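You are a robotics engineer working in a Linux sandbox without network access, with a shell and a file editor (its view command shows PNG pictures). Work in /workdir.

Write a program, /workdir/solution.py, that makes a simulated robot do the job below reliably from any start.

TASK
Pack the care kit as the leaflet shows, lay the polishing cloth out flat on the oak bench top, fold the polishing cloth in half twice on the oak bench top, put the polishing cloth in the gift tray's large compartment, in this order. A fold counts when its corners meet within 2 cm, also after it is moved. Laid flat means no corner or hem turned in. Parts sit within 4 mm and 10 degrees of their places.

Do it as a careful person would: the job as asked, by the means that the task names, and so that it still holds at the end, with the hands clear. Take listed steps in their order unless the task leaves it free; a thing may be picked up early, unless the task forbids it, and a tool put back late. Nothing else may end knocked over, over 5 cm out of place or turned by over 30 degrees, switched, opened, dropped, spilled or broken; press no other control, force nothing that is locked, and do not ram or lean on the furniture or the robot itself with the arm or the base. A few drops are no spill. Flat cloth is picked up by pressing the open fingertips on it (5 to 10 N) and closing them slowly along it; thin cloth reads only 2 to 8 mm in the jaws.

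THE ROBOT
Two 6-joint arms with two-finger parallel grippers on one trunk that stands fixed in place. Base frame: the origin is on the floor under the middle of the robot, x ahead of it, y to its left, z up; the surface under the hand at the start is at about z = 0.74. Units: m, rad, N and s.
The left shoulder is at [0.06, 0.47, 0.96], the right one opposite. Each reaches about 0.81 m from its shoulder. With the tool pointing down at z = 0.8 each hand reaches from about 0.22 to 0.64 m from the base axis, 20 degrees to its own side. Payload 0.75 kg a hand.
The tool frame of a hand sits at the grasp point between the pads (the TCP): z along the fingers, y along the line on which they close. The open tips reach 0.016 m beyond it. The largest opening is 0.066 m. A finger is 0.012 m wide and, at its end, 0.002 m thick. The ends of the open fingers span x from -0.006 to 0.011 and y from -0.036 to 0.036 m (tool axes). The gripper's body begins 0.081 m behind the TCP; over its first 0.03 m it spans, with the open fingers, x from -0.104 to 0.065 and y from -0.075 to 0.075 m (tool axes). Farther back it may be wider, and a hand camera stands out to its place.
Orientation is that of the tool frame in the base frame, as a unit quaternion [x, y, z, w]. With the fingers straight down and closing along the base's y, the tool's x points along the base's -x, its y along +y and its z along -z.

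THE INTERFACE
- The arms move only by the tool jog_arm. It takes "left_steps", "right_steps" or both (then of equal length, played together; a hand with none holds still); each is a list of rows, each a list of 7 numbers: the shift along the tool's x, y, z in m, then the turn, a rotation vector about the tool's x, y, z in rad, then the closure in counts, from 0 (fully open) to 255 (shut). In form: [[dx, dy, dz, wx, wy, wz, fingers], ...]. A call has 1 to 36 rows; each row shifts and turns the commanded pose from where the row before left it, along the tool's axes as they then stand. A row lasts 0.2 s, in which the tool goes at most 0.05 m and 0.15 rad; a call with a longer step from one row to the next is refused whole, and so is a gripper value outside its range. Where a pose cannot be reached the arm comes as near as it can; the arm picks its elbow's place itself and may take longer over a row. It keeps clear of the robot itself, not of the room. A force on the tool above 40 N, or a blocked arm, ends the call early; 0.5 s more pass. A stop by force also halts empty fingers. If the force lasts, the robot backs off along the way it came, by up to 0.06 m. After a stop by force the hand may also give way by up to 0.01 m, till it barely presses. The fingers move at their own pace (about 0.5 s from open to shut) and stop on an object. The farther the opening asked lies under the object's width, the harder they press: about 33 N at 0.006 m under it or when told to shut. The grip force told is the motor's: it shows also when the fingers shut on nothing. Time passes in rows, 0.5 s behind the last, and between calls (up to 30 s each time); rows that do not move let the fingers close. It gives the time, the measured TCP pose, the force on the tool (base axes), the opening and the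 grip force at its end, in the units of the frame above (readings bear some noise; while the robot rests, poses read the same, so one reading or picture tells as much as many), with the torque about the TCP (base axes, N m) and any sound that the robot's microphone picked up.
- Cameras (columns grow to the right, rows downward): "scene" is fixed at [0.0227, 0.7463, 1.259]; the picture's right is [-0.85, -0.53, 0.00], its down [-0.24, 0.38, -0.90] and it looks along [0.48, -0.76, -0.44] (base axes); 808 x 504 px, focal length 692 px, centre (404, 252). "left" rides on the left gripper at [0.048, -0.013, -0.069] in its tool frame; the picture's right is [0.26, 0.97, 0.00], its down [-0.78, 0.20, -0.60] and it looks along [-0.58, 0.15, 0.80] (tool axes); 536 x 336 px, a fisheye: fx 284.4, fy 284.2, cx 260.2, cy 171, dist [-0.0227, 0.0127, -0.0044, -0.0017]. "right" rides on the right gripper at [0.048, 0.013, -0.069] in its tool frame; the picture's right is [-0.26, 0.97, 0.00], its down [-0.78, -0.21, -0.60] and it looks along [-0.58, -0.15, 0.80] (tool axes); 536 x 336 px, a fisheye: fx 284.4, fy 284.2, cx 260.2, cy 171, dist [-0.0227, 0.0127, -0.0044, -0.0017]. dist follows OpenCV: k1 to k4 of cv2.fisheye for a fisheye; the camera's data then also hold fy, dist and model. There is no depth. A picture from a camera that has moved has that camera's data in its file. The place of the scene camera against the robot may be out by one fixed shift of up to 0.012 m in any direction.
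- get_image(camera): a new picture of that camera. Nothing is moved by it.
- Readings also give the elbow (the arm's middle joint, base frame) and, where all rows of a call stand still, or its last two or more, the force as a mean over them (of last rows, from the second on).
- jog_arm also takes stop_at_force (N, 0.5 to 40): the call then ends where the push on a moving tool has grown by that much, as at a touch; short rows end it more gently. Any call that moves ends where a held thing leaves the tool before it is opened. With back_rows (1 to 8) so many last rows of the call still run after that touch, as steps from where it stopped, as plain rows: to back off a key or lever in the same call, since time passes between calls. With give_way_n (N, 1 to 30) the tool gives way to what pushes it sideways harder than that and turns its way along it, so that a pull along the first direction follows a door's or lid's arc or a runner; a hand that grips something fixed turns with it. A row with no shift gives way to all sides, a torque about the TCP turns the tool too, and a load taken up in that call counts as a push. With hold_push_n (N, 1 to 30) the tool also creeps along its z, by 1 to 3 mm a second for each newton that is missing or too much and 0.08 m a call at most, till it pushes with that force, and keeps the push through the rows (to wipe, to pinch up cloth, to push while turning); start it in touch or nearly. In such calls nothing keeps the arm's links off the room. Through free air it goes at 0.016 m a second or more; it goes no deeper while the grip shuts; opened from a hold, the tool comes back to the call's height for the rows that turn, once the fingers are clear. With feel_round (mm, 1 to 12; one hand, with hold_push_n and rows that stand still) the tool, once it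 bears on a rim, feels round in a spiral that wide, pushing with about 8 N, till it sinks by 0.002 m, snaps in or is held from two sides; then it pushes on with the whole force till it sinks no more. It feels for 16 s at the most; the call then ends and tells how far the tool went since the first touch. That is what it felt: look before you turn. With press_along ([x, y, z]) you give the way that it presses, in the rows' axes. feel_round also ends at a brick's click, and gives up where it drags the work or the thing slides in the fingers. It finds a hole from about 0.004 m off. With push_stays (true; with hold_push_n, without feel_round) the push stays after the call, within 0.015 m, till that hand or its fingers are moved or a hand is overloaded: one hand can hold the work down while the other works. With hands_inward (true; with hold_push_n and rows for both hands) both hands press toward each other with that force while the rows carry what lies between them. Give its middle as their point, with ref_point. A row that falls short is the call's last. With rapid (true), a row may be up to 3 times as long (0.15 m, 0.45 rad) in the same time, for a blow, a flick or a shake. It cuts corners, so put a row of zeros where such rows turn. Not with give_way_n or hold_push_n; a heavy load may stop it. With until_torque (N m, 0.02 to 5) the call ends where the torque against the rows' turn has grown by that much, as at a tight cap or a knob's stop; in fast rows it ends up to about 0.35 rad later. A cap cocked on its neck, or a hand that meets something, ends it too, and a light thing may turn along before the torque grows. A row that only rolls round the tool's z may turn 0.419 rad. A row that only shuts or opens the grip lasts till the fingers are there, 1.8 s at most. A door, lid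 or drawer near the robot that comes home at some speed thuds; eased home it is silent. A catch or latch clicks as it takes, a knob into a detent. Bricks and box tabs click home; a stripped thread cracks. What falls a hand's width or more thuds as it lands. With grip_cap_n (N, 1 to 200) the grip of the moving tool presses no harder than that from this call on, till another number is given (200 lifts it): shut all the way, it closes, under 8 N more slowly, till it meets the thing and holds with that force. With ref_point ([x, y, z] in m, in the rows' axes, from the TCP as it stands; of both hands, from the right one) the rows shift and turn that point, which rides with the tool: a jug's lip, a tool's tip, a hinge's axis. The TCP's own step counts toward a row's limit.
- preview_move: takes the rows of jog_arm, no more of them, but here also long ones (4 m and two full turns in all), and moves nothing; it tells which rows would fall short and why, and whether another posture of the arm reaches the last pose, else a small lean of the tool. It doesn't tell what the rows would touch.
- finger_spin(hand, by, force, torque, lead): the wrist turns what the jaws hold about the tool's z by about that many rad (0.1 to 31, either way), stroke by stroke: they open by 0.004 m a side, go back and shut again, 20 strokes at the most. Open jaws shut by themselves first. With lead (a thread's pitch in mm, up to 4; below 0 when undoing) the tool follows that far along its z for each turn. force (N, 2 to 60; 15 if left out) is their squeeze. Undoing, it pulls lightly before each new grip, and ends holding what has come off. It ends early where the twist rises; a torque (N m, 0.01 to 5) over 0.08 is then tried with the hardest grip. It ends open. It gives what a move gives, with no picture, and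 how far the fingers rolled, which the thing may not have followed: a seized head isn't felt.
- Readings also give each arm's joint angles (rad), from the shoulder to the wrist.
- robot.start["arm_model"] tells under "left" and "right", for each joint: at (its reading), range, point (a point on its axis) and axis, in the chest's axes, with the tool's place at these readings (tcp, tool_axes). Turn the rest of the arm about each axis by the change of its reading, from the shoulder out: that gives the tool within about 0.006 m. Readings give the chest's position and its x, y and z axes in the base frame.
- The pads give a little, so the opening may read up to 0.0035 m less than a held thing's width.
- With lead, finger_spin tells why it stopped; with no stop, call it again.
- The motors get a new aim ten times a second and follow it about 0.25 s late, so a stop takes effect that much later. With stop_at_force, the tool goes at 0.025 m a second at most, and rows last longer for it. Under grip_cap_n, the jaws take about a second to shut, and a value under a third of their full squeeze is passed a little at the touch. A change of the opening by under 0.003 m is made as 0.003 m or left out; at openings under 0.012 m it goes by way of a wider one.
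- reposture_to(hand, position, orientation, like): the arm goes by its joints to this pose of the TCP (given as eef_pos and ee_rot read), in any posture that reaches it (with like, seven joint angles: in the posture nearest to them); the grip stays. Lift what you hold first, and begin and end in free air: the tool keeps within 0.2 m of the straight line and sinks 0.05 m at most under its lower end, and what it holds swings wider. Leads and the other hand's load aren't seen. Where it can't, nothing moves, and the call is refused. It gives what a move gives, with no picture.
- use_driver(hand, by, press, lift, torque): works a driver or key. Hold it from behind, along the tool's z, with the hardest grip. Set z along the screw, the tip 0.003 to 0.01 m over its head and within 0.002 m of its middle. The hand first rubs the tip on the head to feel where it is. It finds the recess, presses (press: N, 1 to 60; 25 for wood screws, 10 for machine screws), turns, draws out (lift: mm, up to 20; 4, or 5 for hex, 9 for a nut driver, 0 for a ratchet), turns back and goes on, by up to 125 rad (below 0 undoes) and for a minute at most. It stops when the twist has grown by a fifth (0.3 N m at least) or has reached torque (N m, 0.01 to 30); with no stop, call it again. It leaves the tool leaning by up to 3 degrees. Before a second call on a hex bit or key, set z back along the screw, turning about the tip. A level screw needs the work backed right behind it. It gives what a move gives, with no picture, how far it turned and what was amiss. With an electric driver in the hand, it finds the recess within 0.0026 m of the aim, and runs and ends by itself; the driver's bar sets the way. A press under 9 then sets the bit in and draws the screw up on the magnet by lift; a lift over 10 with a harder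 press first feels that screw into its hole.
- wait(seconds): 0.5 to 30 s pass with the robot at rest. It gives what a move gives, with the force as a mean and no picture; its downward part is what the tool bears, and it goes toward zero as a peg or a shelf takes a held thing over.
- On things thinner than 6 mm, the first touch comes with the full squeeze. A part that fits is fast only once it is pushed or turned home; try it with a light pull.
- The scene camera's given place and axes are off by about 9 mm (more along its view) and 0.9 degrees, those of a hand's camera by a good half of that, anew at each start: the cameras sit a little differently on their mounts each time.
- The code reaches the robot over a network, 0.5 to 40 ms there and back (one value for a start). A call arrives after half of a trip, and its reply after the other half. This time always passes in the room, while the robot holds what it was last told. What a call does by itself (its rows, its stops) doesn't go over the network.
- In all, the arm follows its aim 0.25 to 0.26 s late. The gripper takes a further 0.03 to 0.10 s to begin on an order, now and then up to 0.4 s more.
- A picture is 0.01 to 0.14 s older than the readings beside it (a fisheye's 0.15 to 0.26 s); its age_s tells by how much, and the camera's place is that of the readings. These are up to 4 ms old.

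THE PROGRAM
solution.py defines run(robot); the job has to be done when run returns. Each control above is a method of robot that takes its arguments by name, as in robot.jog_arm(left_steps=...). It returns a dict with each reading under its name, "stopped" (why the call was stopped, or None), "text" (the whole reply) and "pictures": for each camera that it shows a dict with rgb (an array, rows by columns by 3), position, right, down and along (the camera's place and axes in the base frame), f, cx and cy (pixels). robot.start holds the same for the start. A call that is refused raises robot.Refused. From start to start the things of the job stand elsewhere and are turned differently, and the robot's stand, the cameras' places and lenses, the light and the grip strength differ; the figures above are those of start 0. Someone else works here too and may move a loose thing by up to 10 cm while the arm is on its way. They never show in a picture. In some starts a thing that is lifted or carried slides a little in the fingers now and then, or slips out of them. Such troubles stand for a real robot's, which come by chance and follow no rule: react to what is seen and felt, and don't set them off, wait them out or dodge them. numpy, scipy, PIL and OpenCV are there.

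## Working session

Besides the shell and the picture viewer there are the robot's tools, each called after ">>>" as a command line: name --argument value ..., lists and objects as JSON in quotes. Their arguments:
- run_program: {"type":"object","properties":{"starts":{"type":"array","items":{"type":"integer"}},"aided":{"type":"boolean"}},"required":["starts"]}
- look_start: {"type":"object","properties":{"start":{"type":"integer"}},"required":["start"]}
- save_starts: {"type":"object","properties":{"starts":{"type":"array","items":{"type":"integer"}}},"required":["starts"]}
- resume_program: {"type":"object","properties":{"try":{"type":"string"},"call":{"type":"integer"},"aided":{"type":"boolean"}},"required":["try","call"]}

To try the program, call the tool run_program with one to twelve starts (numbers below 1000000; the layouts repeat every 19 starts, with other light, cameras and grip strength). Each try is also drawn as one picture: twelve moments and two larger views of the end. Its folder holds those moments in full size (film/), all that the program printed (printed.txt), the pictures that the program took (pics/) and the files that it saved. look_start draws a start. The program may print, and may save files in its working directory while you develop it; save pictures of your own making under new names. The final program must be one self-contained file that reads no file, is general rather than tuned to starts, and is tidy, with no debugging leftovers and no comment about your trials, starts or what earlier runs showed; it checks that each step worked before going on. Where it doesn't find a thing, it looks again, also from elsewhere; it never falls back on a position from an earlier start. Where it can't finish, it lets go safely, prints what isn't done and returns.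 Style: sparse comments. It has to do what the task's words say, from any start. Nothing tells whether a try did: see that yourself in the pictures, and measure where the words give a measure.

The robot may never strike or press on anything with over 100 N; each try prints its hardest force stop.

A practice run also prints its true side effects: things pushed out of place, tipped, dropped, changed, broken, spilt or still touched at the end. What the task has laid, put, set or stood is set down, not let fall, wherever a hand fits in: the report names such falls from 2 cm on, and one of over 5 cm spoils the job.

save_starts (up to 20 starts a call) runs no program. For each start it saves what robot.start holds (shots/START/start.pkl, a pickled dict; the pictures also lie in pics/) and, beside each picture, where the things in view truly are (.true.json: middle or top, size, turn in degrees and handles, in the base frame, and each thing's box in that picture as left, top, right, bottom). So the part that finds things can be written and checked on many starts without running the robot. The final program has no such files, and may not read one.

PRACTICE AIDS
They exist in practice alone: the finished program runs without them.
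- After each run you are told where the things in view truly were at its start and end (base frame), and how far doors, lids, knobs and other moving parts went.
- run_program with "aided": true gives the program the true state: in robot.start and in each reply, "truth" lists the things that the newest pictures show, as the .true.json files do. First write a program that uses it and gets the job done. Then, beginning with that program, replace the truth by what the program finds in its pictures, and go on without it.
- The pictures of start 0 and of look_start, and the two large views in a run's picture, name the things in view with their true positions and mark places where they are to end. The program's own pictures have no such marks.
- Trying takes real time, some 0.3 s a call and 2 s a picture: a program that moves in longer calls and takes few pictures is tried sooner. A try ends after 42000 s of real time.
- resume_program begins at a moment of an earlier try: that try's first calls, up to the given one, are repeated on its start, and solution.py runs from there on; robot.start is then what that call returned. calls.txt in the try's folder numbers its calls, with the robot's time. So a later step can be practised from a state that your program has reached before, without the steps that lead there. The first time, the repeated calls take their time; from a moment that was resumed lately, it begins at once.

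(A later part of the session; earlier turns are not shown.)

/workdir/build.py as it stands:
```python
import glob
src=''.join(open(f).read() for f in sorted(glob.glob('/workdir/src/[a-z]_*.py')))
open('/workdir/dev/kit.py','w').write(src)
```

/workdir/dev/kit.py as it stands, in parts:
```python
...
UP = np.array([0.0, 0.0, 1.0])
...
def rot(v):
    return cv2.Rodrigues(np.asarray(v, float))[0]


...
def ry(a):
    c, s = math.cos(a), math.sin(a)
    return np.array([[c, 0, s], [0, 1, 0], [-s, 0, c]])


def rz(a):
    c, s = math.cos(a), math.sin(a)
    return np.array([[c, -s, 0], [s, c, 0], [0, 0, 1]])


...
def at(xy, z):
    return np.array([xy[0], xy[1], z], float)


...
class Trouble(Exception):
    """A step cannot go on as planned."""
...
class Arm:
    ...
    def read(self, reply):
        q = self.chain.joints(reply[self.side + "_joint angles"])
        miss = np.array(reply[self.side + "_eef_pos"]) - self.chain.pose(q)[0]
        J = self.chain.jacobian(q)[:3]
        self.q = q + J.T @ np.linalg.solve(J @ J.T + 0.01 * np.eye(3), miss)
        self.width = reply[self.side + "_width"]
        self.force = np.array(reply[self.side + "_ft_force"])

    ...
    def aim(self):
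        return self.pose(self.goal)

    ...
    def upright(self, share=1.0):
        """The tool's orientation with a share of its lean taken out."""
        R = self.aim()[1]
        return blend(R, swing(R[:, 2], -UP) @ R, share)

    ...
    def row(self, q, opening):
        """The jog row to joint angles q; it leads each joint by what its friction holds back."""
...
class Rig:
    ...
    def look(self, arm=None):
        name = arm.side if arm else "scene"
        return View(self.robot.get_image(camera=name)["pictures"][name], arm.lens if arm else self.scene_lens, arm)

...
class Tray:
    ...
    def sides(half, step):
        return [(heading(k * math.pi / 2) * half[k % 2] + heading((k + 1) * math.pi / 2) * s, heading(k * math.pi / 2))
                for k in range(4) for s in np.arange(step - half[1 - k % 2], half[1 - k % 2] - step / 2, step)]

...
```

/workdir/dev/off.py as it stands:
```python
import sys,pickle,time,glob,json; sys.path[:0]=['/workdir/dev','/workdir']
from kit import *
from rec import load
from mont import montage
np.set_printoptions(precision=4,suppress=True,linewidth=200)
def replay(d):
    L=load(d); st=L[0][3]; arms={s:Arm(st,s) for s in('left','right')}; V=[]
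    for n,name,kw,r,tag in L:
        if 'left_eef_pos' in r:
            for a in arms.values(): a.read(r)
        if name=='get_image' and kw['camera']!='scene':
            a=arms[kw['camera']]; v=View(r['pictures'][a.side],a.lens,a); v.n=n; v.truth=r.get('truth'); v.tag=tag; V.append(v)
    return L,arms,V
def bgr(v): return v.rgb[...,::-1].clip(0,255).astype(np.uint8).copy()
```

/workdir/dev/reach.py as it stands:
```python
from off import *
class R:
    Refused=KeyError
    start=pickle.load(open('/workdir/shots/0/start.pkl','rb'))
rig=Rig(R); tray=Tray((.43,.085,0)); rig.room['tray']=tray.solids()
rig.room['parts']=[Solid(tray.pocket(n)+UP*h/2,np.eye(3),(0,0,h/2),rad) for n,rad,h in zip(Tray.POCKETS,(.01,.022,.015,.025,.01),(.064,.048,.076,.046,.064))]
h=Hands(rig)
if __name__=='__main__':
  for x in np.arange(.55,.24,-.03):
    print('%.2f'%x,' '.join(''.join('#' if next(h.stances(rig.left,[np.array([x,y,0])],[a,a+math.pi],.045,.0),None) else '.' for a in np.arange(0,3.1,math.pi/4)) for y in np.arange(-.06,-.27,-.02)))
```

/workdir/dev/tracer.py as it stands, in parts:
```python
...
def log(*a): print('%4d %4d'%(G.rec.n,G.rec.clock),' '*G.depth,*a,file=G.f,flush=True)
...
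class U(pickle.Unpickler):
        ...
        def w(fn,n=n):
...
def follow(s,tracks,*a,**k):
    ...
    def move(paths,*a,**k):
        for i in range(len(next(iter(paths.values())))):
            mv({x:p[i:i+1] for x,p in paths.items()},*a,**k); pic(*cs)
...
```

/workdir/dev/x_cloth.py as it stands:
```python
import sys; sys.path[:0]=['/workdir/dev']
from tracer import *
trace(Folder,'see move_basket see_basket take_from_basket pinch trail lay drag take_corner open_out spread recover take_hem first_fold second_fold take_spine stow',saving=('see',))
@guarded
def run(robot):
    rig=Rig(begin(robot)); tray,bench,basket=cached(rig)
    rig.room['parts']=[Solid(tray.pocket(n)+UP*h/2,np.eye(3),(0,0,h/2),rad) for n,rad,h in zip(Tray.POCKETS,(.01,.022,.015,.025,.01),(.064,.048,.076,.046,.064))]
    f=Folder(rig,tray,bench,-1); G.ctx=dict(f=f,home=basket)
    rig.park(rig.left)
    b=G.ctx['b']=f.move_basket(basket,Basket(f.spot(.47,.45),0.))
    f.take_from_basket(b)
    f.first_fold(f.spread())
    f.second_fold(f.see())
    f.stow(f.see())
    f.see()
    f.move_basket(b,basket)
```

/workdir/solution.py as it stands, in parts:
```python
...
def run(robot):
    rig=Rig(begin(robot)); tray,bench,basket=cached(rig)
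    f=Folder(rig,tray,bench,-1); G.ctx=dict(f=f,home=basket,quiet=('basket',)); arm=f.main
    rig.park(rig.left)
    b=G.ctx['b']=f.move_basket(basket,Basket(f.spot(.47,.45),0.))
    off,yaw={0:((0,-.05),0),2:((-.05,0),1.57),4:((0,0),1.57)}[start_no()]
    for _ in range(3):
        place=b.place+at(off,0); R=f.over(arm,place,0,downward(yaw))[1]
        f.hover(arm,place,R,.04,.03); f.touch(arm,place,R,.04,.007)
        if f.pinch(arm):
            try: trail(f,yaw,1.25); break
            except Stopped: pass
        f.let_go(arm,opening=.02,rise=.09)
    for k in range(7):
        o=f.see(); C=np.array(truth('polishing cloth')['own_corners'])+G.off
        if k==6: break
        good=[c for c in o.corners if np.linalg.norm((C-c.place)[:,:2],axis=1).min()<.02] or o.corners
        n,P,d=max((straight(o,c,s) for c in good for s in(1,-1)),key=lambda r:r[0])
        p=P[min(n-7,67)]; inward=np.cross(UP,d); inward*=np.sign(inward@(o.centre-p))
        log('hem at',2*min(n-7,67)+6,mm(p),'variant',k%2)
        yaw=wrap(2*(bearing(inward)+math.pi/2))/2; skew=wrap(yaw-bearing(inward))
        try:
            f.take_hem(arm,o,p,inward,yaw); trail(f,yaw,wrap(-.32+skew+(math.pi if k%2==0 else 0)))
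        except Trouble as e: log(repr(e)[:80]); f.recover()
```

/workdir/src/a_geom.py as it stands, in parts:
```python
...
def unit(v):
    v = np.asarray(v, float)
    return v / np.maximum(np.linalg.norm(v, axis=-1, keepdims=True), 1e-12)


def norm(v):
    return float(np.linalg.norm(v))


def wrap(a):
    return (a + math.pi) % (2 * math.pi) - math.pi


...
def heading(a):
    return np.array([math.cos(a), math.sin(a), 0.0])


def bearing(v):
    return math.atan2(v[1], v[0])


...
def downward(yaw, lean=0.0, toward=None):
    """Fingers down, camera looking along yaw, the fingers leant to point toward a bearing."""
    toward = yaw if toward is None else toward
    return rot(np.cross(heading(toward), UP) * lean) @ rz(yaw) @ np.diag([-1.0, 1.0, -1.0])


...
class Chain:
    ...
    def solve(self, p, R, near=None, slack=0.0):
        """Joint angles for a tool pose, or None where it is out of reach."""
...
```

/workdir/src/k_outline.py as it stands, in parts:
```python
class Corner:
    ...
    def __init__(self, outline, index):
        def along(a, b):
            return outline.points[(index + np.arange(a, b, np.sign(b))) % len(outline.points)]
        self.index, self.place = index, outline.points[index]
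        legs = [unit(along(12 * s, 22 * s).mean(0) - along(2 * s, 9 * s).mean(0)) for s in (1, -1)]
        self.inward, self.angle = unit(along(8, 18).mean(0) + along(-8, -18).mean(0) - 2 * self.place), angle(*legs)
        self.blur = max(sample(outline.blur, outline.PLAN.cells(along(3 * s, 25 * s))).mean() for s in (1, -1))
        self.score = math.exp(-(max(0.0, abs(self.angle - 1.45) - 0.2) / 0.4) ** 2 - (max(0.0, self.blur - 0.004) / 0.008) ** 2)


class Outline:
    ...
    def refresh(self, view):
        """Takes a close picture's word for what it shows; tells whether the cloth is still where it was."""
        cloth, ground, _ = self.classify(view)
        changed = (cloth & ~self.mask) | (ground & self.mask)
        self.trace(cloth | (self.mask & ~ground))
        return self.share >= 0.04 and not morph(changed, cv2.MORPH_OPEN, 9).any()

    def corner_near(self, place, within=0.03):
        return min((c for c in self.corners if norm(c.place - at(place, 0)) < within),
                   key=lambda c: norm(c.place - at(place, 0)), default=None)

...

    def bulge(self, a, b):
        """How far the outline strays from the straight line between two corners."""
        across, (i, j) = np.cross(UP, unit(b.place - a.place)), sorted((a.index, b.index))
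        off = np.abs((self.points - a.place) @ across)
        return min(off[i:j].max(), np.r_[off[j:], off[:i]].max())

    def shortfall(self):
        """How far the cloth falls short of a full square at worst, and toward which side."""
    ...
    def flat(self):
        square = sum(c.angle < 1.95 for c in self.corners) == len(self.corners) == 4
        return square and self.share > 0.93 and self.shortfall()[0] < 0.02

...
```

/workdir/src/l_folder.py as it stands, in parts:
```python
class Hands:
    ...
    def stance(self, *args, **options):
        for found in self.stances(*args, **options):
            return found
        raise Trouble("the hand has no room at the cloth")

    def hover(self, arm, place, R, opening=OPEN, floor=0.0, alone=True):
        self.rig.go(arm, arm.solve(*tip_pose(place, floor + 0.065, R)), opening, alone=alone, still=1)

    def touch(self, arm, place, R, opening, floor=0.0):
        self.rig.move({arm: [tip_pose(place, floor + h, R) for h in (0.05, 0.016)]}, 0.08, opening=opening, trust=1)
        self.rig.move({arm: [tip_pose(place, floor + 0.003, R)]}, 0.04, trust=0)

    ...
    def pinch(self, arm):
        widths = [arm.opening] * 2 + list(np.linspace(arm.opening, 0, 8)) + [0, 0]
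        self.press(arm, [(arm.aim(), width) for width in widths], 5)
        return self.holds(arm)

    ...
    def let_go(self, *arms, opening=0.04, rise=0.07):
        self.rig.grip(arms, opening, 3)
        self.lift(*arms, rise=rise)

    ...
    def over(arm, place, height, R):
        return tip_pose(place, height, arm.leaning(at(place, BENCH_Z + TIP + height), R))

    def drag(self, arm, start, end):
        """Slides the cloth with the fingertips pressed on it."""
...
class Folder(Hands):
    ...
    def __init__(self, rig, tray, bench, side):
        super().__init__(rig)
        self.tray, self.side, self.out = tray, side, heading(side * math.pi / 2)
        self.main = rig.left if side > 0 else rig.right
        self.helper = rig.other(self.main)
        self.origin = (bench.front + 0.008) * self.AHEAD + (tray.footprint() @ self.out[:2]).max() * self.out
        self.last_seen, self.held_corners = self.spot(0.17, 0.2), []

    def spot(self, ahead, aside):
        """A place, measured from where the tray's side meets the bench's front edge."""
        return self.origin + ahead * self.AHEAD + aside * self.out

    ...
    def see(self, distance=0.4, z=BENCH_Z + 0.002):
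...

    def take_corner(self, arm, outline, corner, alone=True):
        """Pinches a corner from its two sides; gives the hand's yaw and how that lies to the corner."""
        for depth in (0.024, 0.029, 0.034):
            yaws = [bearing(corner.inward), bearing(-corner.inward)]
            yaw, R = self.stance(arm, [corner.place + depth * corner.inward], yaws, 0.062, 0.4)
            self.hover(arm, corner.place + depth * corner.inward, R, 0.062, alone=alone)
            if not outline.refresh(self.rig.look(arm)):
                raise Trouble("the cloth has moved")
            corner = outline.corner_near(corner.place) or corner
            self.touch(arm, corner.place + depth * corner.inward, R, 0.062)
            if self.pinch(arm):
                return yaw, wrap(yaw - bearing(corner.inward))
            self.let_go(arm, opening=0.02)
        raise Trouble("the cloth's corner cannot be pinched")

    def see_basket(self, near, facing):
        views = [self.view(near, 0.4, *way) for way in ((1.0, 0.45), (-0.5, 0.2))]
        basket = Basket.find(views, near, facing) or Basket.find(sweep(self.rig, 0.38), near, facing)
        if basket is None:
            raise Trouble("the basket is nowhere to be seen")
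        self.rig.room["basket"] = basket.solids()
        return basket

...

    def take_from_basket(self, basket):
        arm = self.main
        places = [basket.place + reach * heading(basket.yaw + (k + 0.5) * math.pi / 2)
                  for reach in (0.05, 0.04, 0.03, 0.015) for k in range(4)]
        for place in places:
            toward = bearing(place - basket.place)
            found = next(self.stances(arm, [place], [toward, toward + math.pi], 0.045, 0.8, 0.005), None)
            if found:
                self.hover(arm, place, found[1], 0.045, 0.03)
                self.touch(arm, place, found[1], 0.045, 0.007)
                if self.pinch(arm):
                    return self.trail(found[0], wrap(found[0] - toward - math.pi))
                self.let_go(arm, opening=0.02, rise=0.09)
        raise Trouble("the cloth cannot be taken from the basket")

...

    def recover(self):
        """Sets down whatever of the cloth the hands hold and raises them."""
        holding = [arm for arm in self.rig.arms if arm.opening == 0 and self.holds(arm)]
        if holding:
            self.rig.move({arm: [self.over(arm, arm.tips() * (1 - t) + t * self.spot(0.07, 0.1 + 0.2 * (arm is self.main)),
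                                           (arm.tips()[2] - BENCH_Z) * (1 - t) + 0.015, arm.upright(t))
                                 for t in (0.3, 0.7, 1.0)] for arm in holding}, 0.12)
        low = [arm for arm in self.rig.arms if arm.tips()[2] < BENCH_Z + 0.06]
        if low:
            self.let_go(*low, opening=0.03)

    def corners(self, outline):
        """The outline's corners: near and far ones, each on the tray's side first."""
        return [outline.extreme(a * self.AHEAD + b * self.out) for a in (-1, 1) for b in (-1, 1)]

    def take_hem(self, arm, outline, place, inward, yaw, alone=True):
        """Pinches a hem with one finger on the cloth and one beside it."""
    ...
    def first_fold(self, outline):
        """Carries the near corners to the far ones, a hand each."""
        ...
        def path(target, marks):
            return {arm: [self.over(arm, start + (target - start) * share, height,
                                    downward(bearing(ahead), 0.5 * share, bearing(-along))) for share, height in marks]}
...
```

```bash
cd /workdir && python3 - <<'E'
s=open('src/l_folder.py').read()
a=s.index('    def take_corner('); b=s.index('    def see_basket(')
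s=s[:a]+s[b:]
a=s.index('    def take_from_basket('); b=s.index('    def recover(')
s=s[:a]+'''    def take_from_basket(self, basket, attempt):
        arm, toward = self.main, basket.yaw + math.pi + attempt * math.pi / 2
        place = basket.place + 0.05 * heading(toward)
        _, R = self.stance(arm, [place], [toward + math.pi / 2, toward - math.pi / 2], 0.04, 0.8, 0.005)
        self.hover(arm, place, R, 0.04, 0.03)
        self.touch(arm, place, R, 0.04, 0.007)
        if not self.pinch(arm):
            raise Trouble("the cloth cannot be taken from the basket")

    def take_corner(self, arm, outline, corner, alone=True):
        """Pinches a corner from its two sides."""
        for depth in (0.023, 0.028, 0.034):
            yaws = sorted([bearing(corner.inward), bearing(-corner.inward)], key=abs)
            _, R = self.stance(arm, [corner.place + depth * corner.inward], yaws, 0.056, 0.8)
            self.hover(arm, corner.place + depth * corner.inward, R, 0.056, alone=alone)
            if not outline.refresh(self.rig.look(arm)) and alone:
                raise Trouble("the cloth has moved")
            corner = outline.corner_near(corner.place, 0.04) or corner
            self.touch(arm, corner.place + depth * corner.inward, R, 0.056)
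            if self.pinch(arm):
                return
            self.let_go(arm, opening=0.02)
        raise Trouble("the cloth's corner cannot be pinched")

    def trail(self):
        """Lets the cloth hang from one hand and draws it out along the bench, away from the robot."""
        arm, start, end = self.main, self.spot(0.04, 0.12), self.spot(0.34, 0.22)
        here, R = arm.tips(), downward(bearing(end - start) - self.side * math.pi / 2)
        self.rig.move({arm: [self.over(arm, here, 0.2, arm.aim()[1]), self.over(arm, here, 0.42, arm.upright())]}, 0.18)
        self.rig.follow({arm: [arm.solve(*self.over(arm, start, 0.4, R))]}, 0.15, still=3)
        self.rig.move({arm: [self.over(arm, start + (end - start) * share, height, R)
                             for share, height in ((0, 0.28), (0.75, 0.06), (1, 0.035), (1, 0.012))]}, 0.15)
        self.let_go(arm)
        self.last_seen, self.hung_from = end + 0.14 * unit(start - end), end

    def lay(self, width):
        """Lets the cloth hang between both hands and draws it onto the bench toward the robot."""
        a, b = (at(arm.tips(), 0) for arm in (self.helper, self.main))
        turn, up, down = wrap(bearing(self.out) - bearing(b - a)), {}, {}
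        for arm, sign in ((self.helper, -1), (self.main, 1)):
            def pose(place, height, share, lean=0.0):
                spin = np.clip(turn, arm.goal[5] - 2.6, arm.goal[5] + 2.6)
                R = rot(np.cross(UP, sign * unit(b - a)) * 0.2) @ arm.upright()
                return self.over(arm, place, height, ry(lean) @ rz(share * spin) @ R)
            up[arm] = [self.over(arm, arm.tips(), 0.1, arm.aim()[1])]
            for t in np.linspace(0, 1, 6):
                half = sign * (norm(b - a) + t * (width - norm(b - a))) / 2 * heading(bearing(b - a) + t * turn)
                up[arm].append(pose((1 - t) * (a + b) / 2 + t * self.spot(0.2, 0.185) + half, 0.26 + 0.07 * t, t))
            up[arm].append(pose(self.spot(0.33, 0.185) + half, 0.31, 1))
            down[arm] = [pose(self.spot(ahead, 0.185) + half, height, 1, lean) for ahead, height, lean in
                         ((0.315, 0.225, 0), (0.2, 0.135, 0), (0.08, 0.05, 0.25), (0.03, 0.03, 0.35), (0.03, 0.008, 0.35))]
        self.rig.move(up, 0.15, still=3)
        self.rig.move(down, 0.15)
        self.let_go(*down)
        self.last_seen, self.hung_from = self.spot(0.14, 0.185), self.spot(0.03, 0.185)

    def shift(self, outline, by):
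        """Slides the whole cloth, pulling on the line through its middle."""
        start = outline.centre + unit(by) * 0.09
        self.drag(self.main, start, start + by)
        self.last_seen = outline.centre + by

    def fetch(self, corner):
        """Draws a corner to where the helping hand can take it."""
        by = self.spot(0.07, 0.065) - corner.place
        self.drag(self.main, corner.place + 0.035 * corner.inward, corner.place + 0.035 * corner.inward + by)
        self.last_seen, self.hung_from = self.last_seen + 0.7 * by, self.hung_from + 0.7 * by

    def open_out(self, outline):
        """Hangs the cloth from the best hold that its outline offers, and lays it down again."""
        def ordered(pair):
            return sorted(pair, key=lambda c: norm(c.place - self.spot(0.0, -0.1)))
        hems = [pair for pair in itertools.combinations(outline.corners, 2) if outline.is_hem(*pair)]
        tips = sorted((c for c in outline.corners if c.score > 0.3 and norm(c.place - self.hung_from) > 0.05),
                      key=lambda c: -norm(c.place - self.hung_from) - 0.1 * c.score)
        pair = max(hems, key=lambda p: sum(norm(c.place - self.hung_from) + 0.1 * c.score for c in p), default=tips[:2])
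        if len(pair) < 2 or norm(pair[0].place - pair[1].place) > 0.3:
            place, inward = outline.straight_edge(tips or outline.corners)
            self.take_hem(self.main, outline, place, inward, wrap(2 * bearing(inward) + math.pi) / 2)
            return self.trail()
        first, second = ordered(pair)
        ahead, aside = (first.place - self.origin) @ np.column_stack([self.AHEAD, self.out])
        if not (0.01 < ahead < 0.14 and 0.035 < aside < 0.095):
            return self.fetch(first)
        along = unit(second.place - first.place)
        if hems:
            inward = np.cross(UP, along) * np.sign(np.cross(along, outline.centre - first.place)[2])
            self.take_hem(self.helper, outline, first.place + 0.028 * along, inward, bearing(along))
            self.take_hem(self.main, outline, second.place - 0.028 * along, inward, bearing(along), alone=False)
            return self.lay(min(0.22, norm(self.main.tips() - self.helper.tips()) + 0.002))
        self.take_corner(self.helper, outline, first)
        if norm(second.place - first.place) < 0.17:
            self.rig.move({self.helper: [self.over(self.helper, self.helper.tips(), 0.05, self.helper.aim()[1]),
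                                         self.over(self.helper, second.place - 0.17 * self.out, 0.08, self.helper.aim()[1])]}, 0.1)
        self.take_corner(self.main, outline, second, alone=False)
        return self.lay(0.195)

    def spread(self, basket):
        """Works the cloth until it lies flat, squarely in front of both hands."""
        smoothed = 0
        for attempt in range(30):
            outline = self.see()
            home = self.spot(0.17, 0.19) - outline.centre
            try:
                if norm(outline.centre - basket.place) < 0.08:
                    self.take_from_basket(basket, attempt // 2)
                    self.trail()
                elif outline.share > 0.8 and norm(home) > 0.02 and smoothed < 3:
                    smoothed += 1
                    self.shift(outline, home)
                elif outline.flat() and abs(unit(np.subtract(*self.corners(outline)[:2])) @ self.AHEAD) < 0.25:
                    return outline
                elif outline.share > 0.85 and smoothed < 2:
                    smoothed = 2
                    away = -outline.shortfall()[1]
                    self.shift(outline, away * 0.08 - min(0.0, 0.08 * away @ self.out + 0.04) * self.out)
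                else:
                    smoothed = 3
                    self.open_out(outline)
                    smoothed *= norm(self.hung_from - self.spot(0.03, 0.185)) > 1e-6
            except Trouble:
                self.recover()
        raise Trouble("the cloth does not lie flat")

'''+s[b:]
s=s.replace("self.last_seen, self.held_corners = self.spot(0.17, 0.2), []","self.last_seen = self.hung_from = self.spot(0.17, 0.2)")
open('src/l_folder.py','w').write(s)
s=open('src/k_outline.py').read()
s=s.replace("abs(self.angle - 1.45) - 0.2) / 0.4)","abs(self.angle - 1.2) - 0.45) / 0.3)")
s=s.replace('''    def bulge(self, a, b):
        """How far the outline strays from the straight line between two corners."""
''','''    def is_hem(self, a, b):
        """Whether one whole hem runs straight between two corners."""
''').replace('''        return min(off[i:j].max(), np.r_[off[j:], off[:i]].max())
''','''        bulge = min(off[i:j].max(), np.r_[off[j:], off[:i]].max())
        return bulge < 0.025 and 0.24 < norm(b.place - a.place) < 0.295 and min(a.angle, b.angle) > 0.95 and a.score * b.score > 0.2

    def straight_edge(self, corners):
        """A place well along the longest straight edge that leaves one of the corners, and the way inward there."""
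        def run(index, sense):
            line = self.points[(index + sense * np.arange(3, 76)) % len(self.points)]
            count = max(n for n in range(1, len(line)) if np.abs(np.cross(line[:n] - line[0], unit(line[n] - line[0]))).max() < 0.004)
            return line[:count + 1]
        line = max((run(k, sense) for k in [c.index for c in corners] or [0] for sense in (1, -1)), key=len)
        inward = np.cross(UP, unit(line[-1] - line[0]))
        return line[-len(line) // 8], inward * np.sign(inward @ (self.centre - line[-1]))
''')
open('src/k_outline.py','w').write(s)
s=open('dev/x_cloth.py').read()
s=s.replace("    f.take_from_basket(b)\n    f.first_fold(f.spread())","    f.last_seen=b.place\n    f.first_fold(f.spread(b))").replace("home=basket)","home=basket,quiet=('basket',))").replace("'see move_basket see_basket take_from_basket pinch trail lay drag take_corner open_out spread recover take_hem","'see move_basket take_from_basket trail lay fetch shift take_corner open_out spread recover take_hem")
open('dev/x_cloth.py','w').write(s)
E
python3 build.py; cp dev/x_cloth.py solution.py
cat > dev/acts.sh <<'E'
for d in /workdir/runs/$1; do echo -n "${d##*start}: "; sed -e 's/ w[0-9.]*\/[0-9.]* \[\[.*\]\]//' -e 's/ c\[.*short \([0-9]*\).*)/ sh\1/' -e 's/^ *[0-9]* *[0-9]* *//' -e 's/share//; s/RAISED/!/; s/stopped in row.*hand)://; s/; the commanded.*//' $d/log.txt | grep -v "^open_out@[0-9]* *[0-9.]*$" | cut -c1-${2:-70} | tr '\n' ';' | tr -s ' '; echo; done
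E
python3 - <<'E'
import sys; sys.path[:0]=['dev']
from reach import *
a=rig.right
for y in (0,.5): print(a.solve(np.array([.4,-.3,.8]),downward(y)))
E
```

```text
[0.4638 0.3943 1.9727 0.     0.7746 0.4638]
[ 0.4638  0.3943  1.9727  0.      0.7746 -0.0362]
```

>>> run_program --starts '[1,6,17,3,16]' --aided true

```text
start 1: the program ran to its end; ended at 30 s after 15 calls; force stops 0; side effects: care basket was pushed out of place; picture: runs/038_start1/film.png
truly, at the start (base frame, m): silver dip jar middle [0.44, 0.313, 0.769], turned 39.0 degrees; gem wash bottle middle [0.545, 0.292, 0.786], turned 25.0 degrees; rouge stick middle [0.502, 0.267, 0.78], turned -91.0 degrees; polish stick middle [0.381, 0.28, 0.78], turned 82.0 degrees; buffing block middle [0.295, 0.286, 0.771], turned -71.0 degrees; polishing cloth middle [0.577, -0.387, 0.759], its own corners [[0.698, -0.346, 0.781], [0.531, -0.275, 0.745], [0.455, -0.415, 0.745], [0.626, -0.478, 0.747]], 41% lying open; oak bench top top [0.645, 0.085, 0.74], turned -90.0 degrees; gift tray's large compartment top [0.396, 0.085, 0.745], turned -90.0 degrees; gift tray middle [0.43, 0.085, 0.753], turned -90.0 degrees; care goods board middle [0.435, 0.267, 0.744], turned -91.0 degrees; small basket middle [0.574, -0.384, 0.77], turned -119.0 degrees
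truly, at the end (base frame, m): silver dip jar middle [0.44, 0.313, 0.769], turned 39.0 degrees; gem wash bottle middle [0.545, 0.292, 0.786], turned 25.0 degrees; rouge stick middle [0.502, 0.267, 0.78], turned -91.0 degrees; polish stick middle [0.381, 0.28, 0.78], turned 82.0 degrees; buffing block middle [0.295, 0.286, 0.771], turned -71.0 degrees; polishing cloth middle [0.728, -0.479, 0.758], its own corners [[0.815, -0.387, 0.781], [0.635, -0.4, 0.745], [0.631, -0.561, 0.745], [0.812, -0.537, 0.746]], 40% lying open; oak bench top top [0.645, 0.085, 0.74], turned -90.0 degrees; gift tray's large compartment top [0.396, 0.085, 0.745], turned -90.0 degrees; small basket middle [0.723, -0.478, 0.77], turned -91.0 degrees; care goods board middle [0.435, 0.267, 0.744], turned -91.0 degrees; teal t-shirt middle [0.627, 0.63, 0.766], its own corners (two of the hem, then the upper outer ends) [[0.604, 0.685, 0.746], [0.651, 0.66, 0.742], [0.593, 0.621, 0.741], [0.773, 0.632, 0.747]], the middle of its top edge [0.665, 0.591, 0.742], 20% lying open

start 6: the program ran to its end; ended at 28 s after 15 calls; force stops 0; side effects: care basket was pushed out of place; picture: runs/038_start6/film.png
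truly, at the start (base frame, m): silver dip jar middle [0.398, 0.268, 0.772], turned -91.0 degrees; gem wash bottle middle [0.582, 0.235, 0.757], turned -102.0 degrees; rouge stick middle [0.452, 0.318, 0.772], turned 114.0 degrees; polish stick middle [0.323, 0.208, 0.768], turned 129.0 degrees; buffing block middle [0.283, 0.32, 0.768], turned -52.0 degrees; polishing cloth middle [0.525, -0.379, 0.759], its own corners [[0.608, -0.282, 0.781], [0.429, -0.306, 0.745], [0.435, -0.466, 0.745], [0.614, -0.431, 0.747]], 40% lying open; oak bench top top [0.595, 0.085, 0.74], turned -90.0 degrees; gift tray's large compartment top [0.346, 0.085, 0.745], turned -90.0 degrees; gift tray middle [0.38, 0.085, 0.753], turned -90.0 degrees; care goods board middle [0.394, 0.268, 0.744], turned -91.0 degrees; care kit leaflet middle [0.736, 0.131, 0.873], turned -79.0 degrees; small basket middle [0.522, -0.378, 0.77], turned -88.0 degrees
truly, at the end (base frame, m): silver dip jar middle [0.398, 0.268, 0.772], turned -91.0 degrees; gem wash bottle middle [0.582, 0.235, 0.757], turned -102.0 degrees; rouge stick middle [0.452, 0.318, 0.772], turned 114.0 degrees; polish stick middle [0.323, 0.208, 0.768], turned 129.0 degrees; buffing block middle [0.283, 0.32, 0.768], turned -52.0 degrees; polishing cloth middle [0.666, -0.48, 0.758], its own corners [[0.752, -0.385, 0.779], [0.572, -0.403, 0.745], [0.572, -0.565, 0.745], [0.753, -0.536, 0.746]], 41% lying open; oak bench top top [0.595, 0.085, 0.74], turned -90.0 degrees; gift tray's large compartment top [0.346, 0.085, 0.745], turned -90.0 degrees; small basket middle [0.662, -0.479, 0.77], turned -90.0 degrees; care goods board middle [0.394, 0.268, 0.744], turned -91.0 degrees; teal t-shirt middle [0.577, 0.63, 0.766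], its own corners (two of the hem, then the upper outer ends) [[0.554, 0.685, 0.746], [0.601, 0.66, 0.742], [0.543, 0.621, 0.741], [0.723, 0.632, 0.747]], the middle of its top edge [0.615, 0.591, 0.742], 20% lying open; gift tray middle [0.38, 0.085, 0.753], turned -90.0 degrees

start 17: the program ran to its end; ended at 30 s after 15 calls; force stops 0; side effects: care basket was pushed out of place; picture: runs/038_start17/film.png
truly, at the start (base frame, m): silver dip jar middle [0.481, 0.285, 0.772], turned -170.0 degrees; gem wash bottle middle [0.542, 0.253, 0.786], turned 158.0 degrees; rouge stick middle [0.394, 0.254, 0.78], turned 77.0 degrees; polish stick middle [0.351, 0.206, 0.77], turned -150.0 degrees; buffing block middle [0.337, 0.291, 0.771], turned -96.0 degrees; polishing cloth middle [0.512, -0.339, 0.759], its own corners [[0.617, -0.265, 0.781], [0.437, -0.245, 0.745], [0.404, -0.401, 0.745], [0.586, -0.412, 0.747]], 40% lying open; oak bench top top [0.645, 0.085, 0.74], turned -90.0 degrees; gift tray's large compartment top [0.396, 0.085, 0.745], turned -90.0 degrees; care goods board middle [0.44, 0.265, 0.744], turned -90.0 degrees; gift tray middle [0.43, 0.085, 0.753], turned -90.0 degrees; small basket middle [0.509, -0.337, 0.77], turned -102.0 degrees
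truly, at the end (base frame, m): silver dip jar middle [0.481, 0.285, 0.772], turned -170.0 degrees; gem wash bottle middle [0.542, 0.253, 0.786], turned 158.0 degrees; rouge stick middle [0.394, 0.254, 0.78], turned 77.0 degrees; polish stick middle [0.351, 0.206, 0.77], turned -150.0 degrees; buffing block middle [0.337, 0.291, 0.771], turned -96.0 degrees; polishing cloth middle [0.722, -0.472, 0.758], its own corners [[0.808, -0.376, 0.774], [0.628, -0.395, 0.745], [0.629, -0.558, 0.745], [0.81, -0.528, 0.746]], 41% lying open; oak bench top top [0.645, 0.085, 0.74], turned -90.0 degrees; gift tray's large compartment top [0.396, 0.085, 0.745], turned -90.0 degrees; small basket middle [0.719, -0.471, 0.77], turned -90.0 degrees; care goods board middle [0.44, 0.265, 0.744], turned -90.0 degrees

start 3: the program ran to its end; ended at 32 s after 15 calls; force stops 0; side effects: care basket was pushed out of place; picture: runs/038_start3/film.png
truly, at the start (base frame, m): silver dip jar middle [0.446, 0.293, 0.772], turned 47.0 degrees; gem wash bottle middle [0.625, 0.213, 0.778], turned 59.0 degrees; rouge stick middle [0.556, 0.27, 0.78], turned -42.0 degrees; polish stick middle [0.342, 0.206, 0.77], turned -174.0 degrees; buffing block middle [0.355, 0.333, 0.751], turned 110.0 degrees; polishing cloth middle [0.482, -0.459, 0.759], its own corners [[0.591, -0.393, 0.781], [0.413, -0.36, 0.745], [0.369, -0.514, 0.745], [0.55, -0.537, 0.747]], 40% lying open; oak bench top top [0.645, 0.085, 0.74], turned -90.0 degrees; gift tray's large compartment top [0.396, 0.085, 0.745], turned -90.0 degrees; gift tray middle [0.43, 0.085, 0.753], turned -90.0 degrees; small basket middle [0.479, -0.457, 0.77], turned -106.0 degrees; teal t-shirt middle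 [0.627, 0.63, 0.766], its own corners (two of the hem, then the upper outer ends) [[0.604, 0.685, 0.746], [0.651, 0.66, 0.742], [0.593, 0.621, 0.741], [0.773, 0.632, 0.747]], the middle of its top edge [0.665, 0.591, 0.742], 20% lying open
truly, at the end (base frame, m): silver dip jar middle [0.446, 0.293, 0.772], turned 47.0 degrees; gem wash bottle middle [0.625, 0.213, 0.778], turned 59.0 degrees; rouge stick middle [0.556, 0.27, 0.78], turned -42.0 degrees; polish stick middle [0.342, 0.206, 0.77], turned -174.0 degrees; buffing block middle [0.355, 0.333, 0.751], turned 110.0 degrees; polishing cloth middle [0.723, -0.48, 0.758], its own corners [[0.81, -0.386, 0.778], [0.63, -0.401, 0.745], [0.629, -0.566, 0.745], [0.809, -0.537, 0.746]], 42% lying open; oak bench top top [0.645, 0.085, 0.74], turned -90.0 degrees; gift tray's large compartment top [0.396, 0.085, 0.745], turned -90.0 degrees; small basket middle [0.719, -0.479, 0.77], turned -90.0 degrees; care goods board middle [0.44, 0.265, 0.744], turned -90.0 degrees; teal t-shirt middle [0.627, 0.63, 0.766], its own corners (two of the hem, then the upper outer ends) [[0.604, 0.685, 0.746], [0.651, 0.66, 0.742], [0.593, 0.621, 0.741], [0.773, 0.632, 0.747]], the middle of its top edge [0.665, 0.591, 0.742], 20% lying open

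start 16: the program ran to its end; ended at 662 s after 309 calls; force stops 1, the hardest at 40 N; side effects: care basket was pushed out of place; care cloth is still touched; picture: runs/038_start16/film.png
truly, at the start (base frame, m): silver dip jar middle [0.446, 0.282, 0.772], turned -124.0 degrees; gem wash bottle middle [0.578, 0.291, 0.786], turned -110.0 degrees; rouge stick middle [0.343, 0.338, 0.75], turned 179.0 degrees; polish stick middle [0.526, 0.342, 0.75], turned 180.0 degrees; buffing block middle [0.306, 0.265, 0.771], turned 180.0 degrees; polishing cloth middle [0.532, -0.412, 0.759], its own corners [[0.575, -0.292, 0.781], [0.416, -0.378, 0.745], [0.477, -0.525, 0.745], [0.633, -0.431, 0.747]], 40% lying open; oak bench top top [0.645, 0.085, 0.74], turned -90.0 degrees; gift tray's large compartment top [0.396, 0.085, 0.745], turned -90.0 degrees; gift tray middle [0.43, 0.085, 0.753], turned -90.0 degrees; care goods board middle [0.444, 0.26, 0.744], turned -90.0 degrees; small basket middle [0.528, -0.413, 0.77], turned -67.0 degrees; care kit leaflet middle [0.76, -0.011, 0.873], turned -91.0 degrees
truly, at the end (base frame, m): silver dip jar middle [0.446, 0.282, 0.772], turned -124.0 degrees; gem wash bottle middle [0.578, 0.291, 0.786], turned -110.0 degrees; rouge stick middle [0.343, 0.338, 0.75], turned 179.0 degrees; polish stick middle [0.526, 0.342, 0.75], turned 180.0 degrees; buffing block middle [0.306, 0.265, 0.771], turned 180.0 degrees; polishing cloth middle [0.453, -0.066, 0.767], its own corners [[0.495, -0.048, 0.768], [0.442, -0.132, 0.741], [0.443, -0.034, 0.771], [0.427, -0.007, 0.75]], 18% lying open; oak bench top top [0.645, 0.085, 0.74], turned -90.0 degrees; gift tray's large compartment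 top [0.396, 0.085, 0.745], turned -90.0 degrees; gift tray middle [0.43, 0.085, 0.753], turned -90.0 degrees; care kit leaflet middle [0.76, -0.011, 0.873], turned -91.0 degrees; care goods board middle [0.444, 0.26, 0.744], turned -90.0 degrees; small basket middle [0.72, -0.475, 0.77], turned -90.0 degrees
```

```bash
cd /workdir && sh dev/acts.sh '038_*'; python3 dev/sees.py '038_*' 22 7
```

```text
1: move_basket@1 [726, -473] -0 0.40;see@15 ! Trouble('a pose is out of reach');spread@15 ! Trouble('a pose is out of reach');EXC Trouble('a pose is out of reach') [('run', 12), ('spread', 1326), ;
16: move_basket@1 [724, -475] -0 0.41;see@15 0.45 sh77 0.41;take_from_basket@21 ! Trouble('the hand has no room at the cloth');recover@21 0.41;see@21 0.47 sh74 0.41;take_from_basket@27 ! Trouble('the hand has no room at the cloth');recover@27 0.41;see@27 0.50 sh75 0.41;take_from_basket@33 0.39;trail@37 0.36;see@42 0.33 sh104 0.36;fetch@48 0.37;see@53 0.34 sh99 0.37;take_corner@59 left 0.34;take_corner@65 right 0.34;lay@70 ! Trouble('a pose is out of reach');open_out@59 ! Trouble('a pose is out of reach');arms apart -11;recover@70 0.33;see@73 0.30 sh130 0.33;take_corner@80 left 0.30;take_corner@86 right 0.27;lay@91 ! Trouble('a pose is out of reach');open_out@80 ! Trouble('a pose is out of reach');recover@91 0.33;see@94 0.29 sh133 0.33;take_corner@101 left 0.30;take_corner@107 right 0.28;lay@112 ! Trouble('a pose is out of reach');open_out@101 ! Trouble('a pose is out of reach');recover@112 0.31;see@115 0.28 sh134 0.31;fetch@122 0.31;see@127 0.28 sh136 0.31;fetch@133 0.32;see@138 0.29 sh136 0.32;take_corner@144 left 0.30;take_corner@150 right 0.28;lay@155 ! Trouble('a pose is out of reach');open_out@144 ! Trouble('a pose is out of reach');recover@155 0.31;see@158 0.28 sh131 0.31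;fetch@165 0.26;see@170 0.23 sh116 0.26;fetch@176 0.34;see@181 0.31 sh153 0.34;fetch@187 0.32;see@192 0.28 sh143 0.32;take_corner@198 left 0.31;take_corner@204 right 0.28;lay@209 ! Trouble('a pose is out of reach');open_out@198 ! Trouble('a pose is out of reach');recover@209 0.33;see@212 0.29 sh133 0.33;take_corner@219 left 0.31;take_corner@226 right 0.23;lay@231 ! Trouble('a pose is out of reach');open_out@219 ! Trouble('a pose is out of reach');recover@231 0.35;see@234 0.31 sh115 0.35;fetch@241 0.31;see@246 0.28 sh112 0.31;take_corner@252 left 0.31;take_corner@259 ! Trouble('there is no free way for the right arm');open_out@252 ! Trouble('there is no free way for the right arm');recover@259 0.26;see@262 0.24 sh153 0.26;fetch@269 0.24;see@274 0.22 sh151 0.24;take_corner@280 left 0.23;take_corner@287 ! Trouble("the cloth's corner cannot be pinched");open_out@280 ! Trouble("the cloth's corner cannot be pinched");arms apart -41;stopped the force on the tool passed its limit at 40 N (the readings ;recover@308 ! Stopped(' the force on the tool passed its limit at 40 N;spread@15 ! Stopped(' the force on the tool passed its limit at 40 N (;EXC Stopped(' the force on the tool passed its limit at 40 N (the read;
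17: move_basket@1 [722, -475] -0 0.41;see@15 ! Trouble('a pose is out of reach');spread@15 ! Trouble('a pose is out of reach');EXC Trouble('a pose is out of reach') [('run', 12), ('spread', 1326), ;
3: near left walls -6;move_basket@1 [710, -480] -1 0.42;see@15 ! Trouble('a pose is out of reach');spread@15 ! Trouble('a pose is out of reach');EXC Trouble('a pose is out of reach') [('run', 12), ('spread', 1326), ;
6: move_basket@1 [666, -473] -0 0.41;see@15 ! Trouble('a pose is out of reach');spread@15 ! Trouble('a pose is out of reach');EXC Trouble('a pose is out of reach') [('run', 12), ('spread', 1326), ;
```

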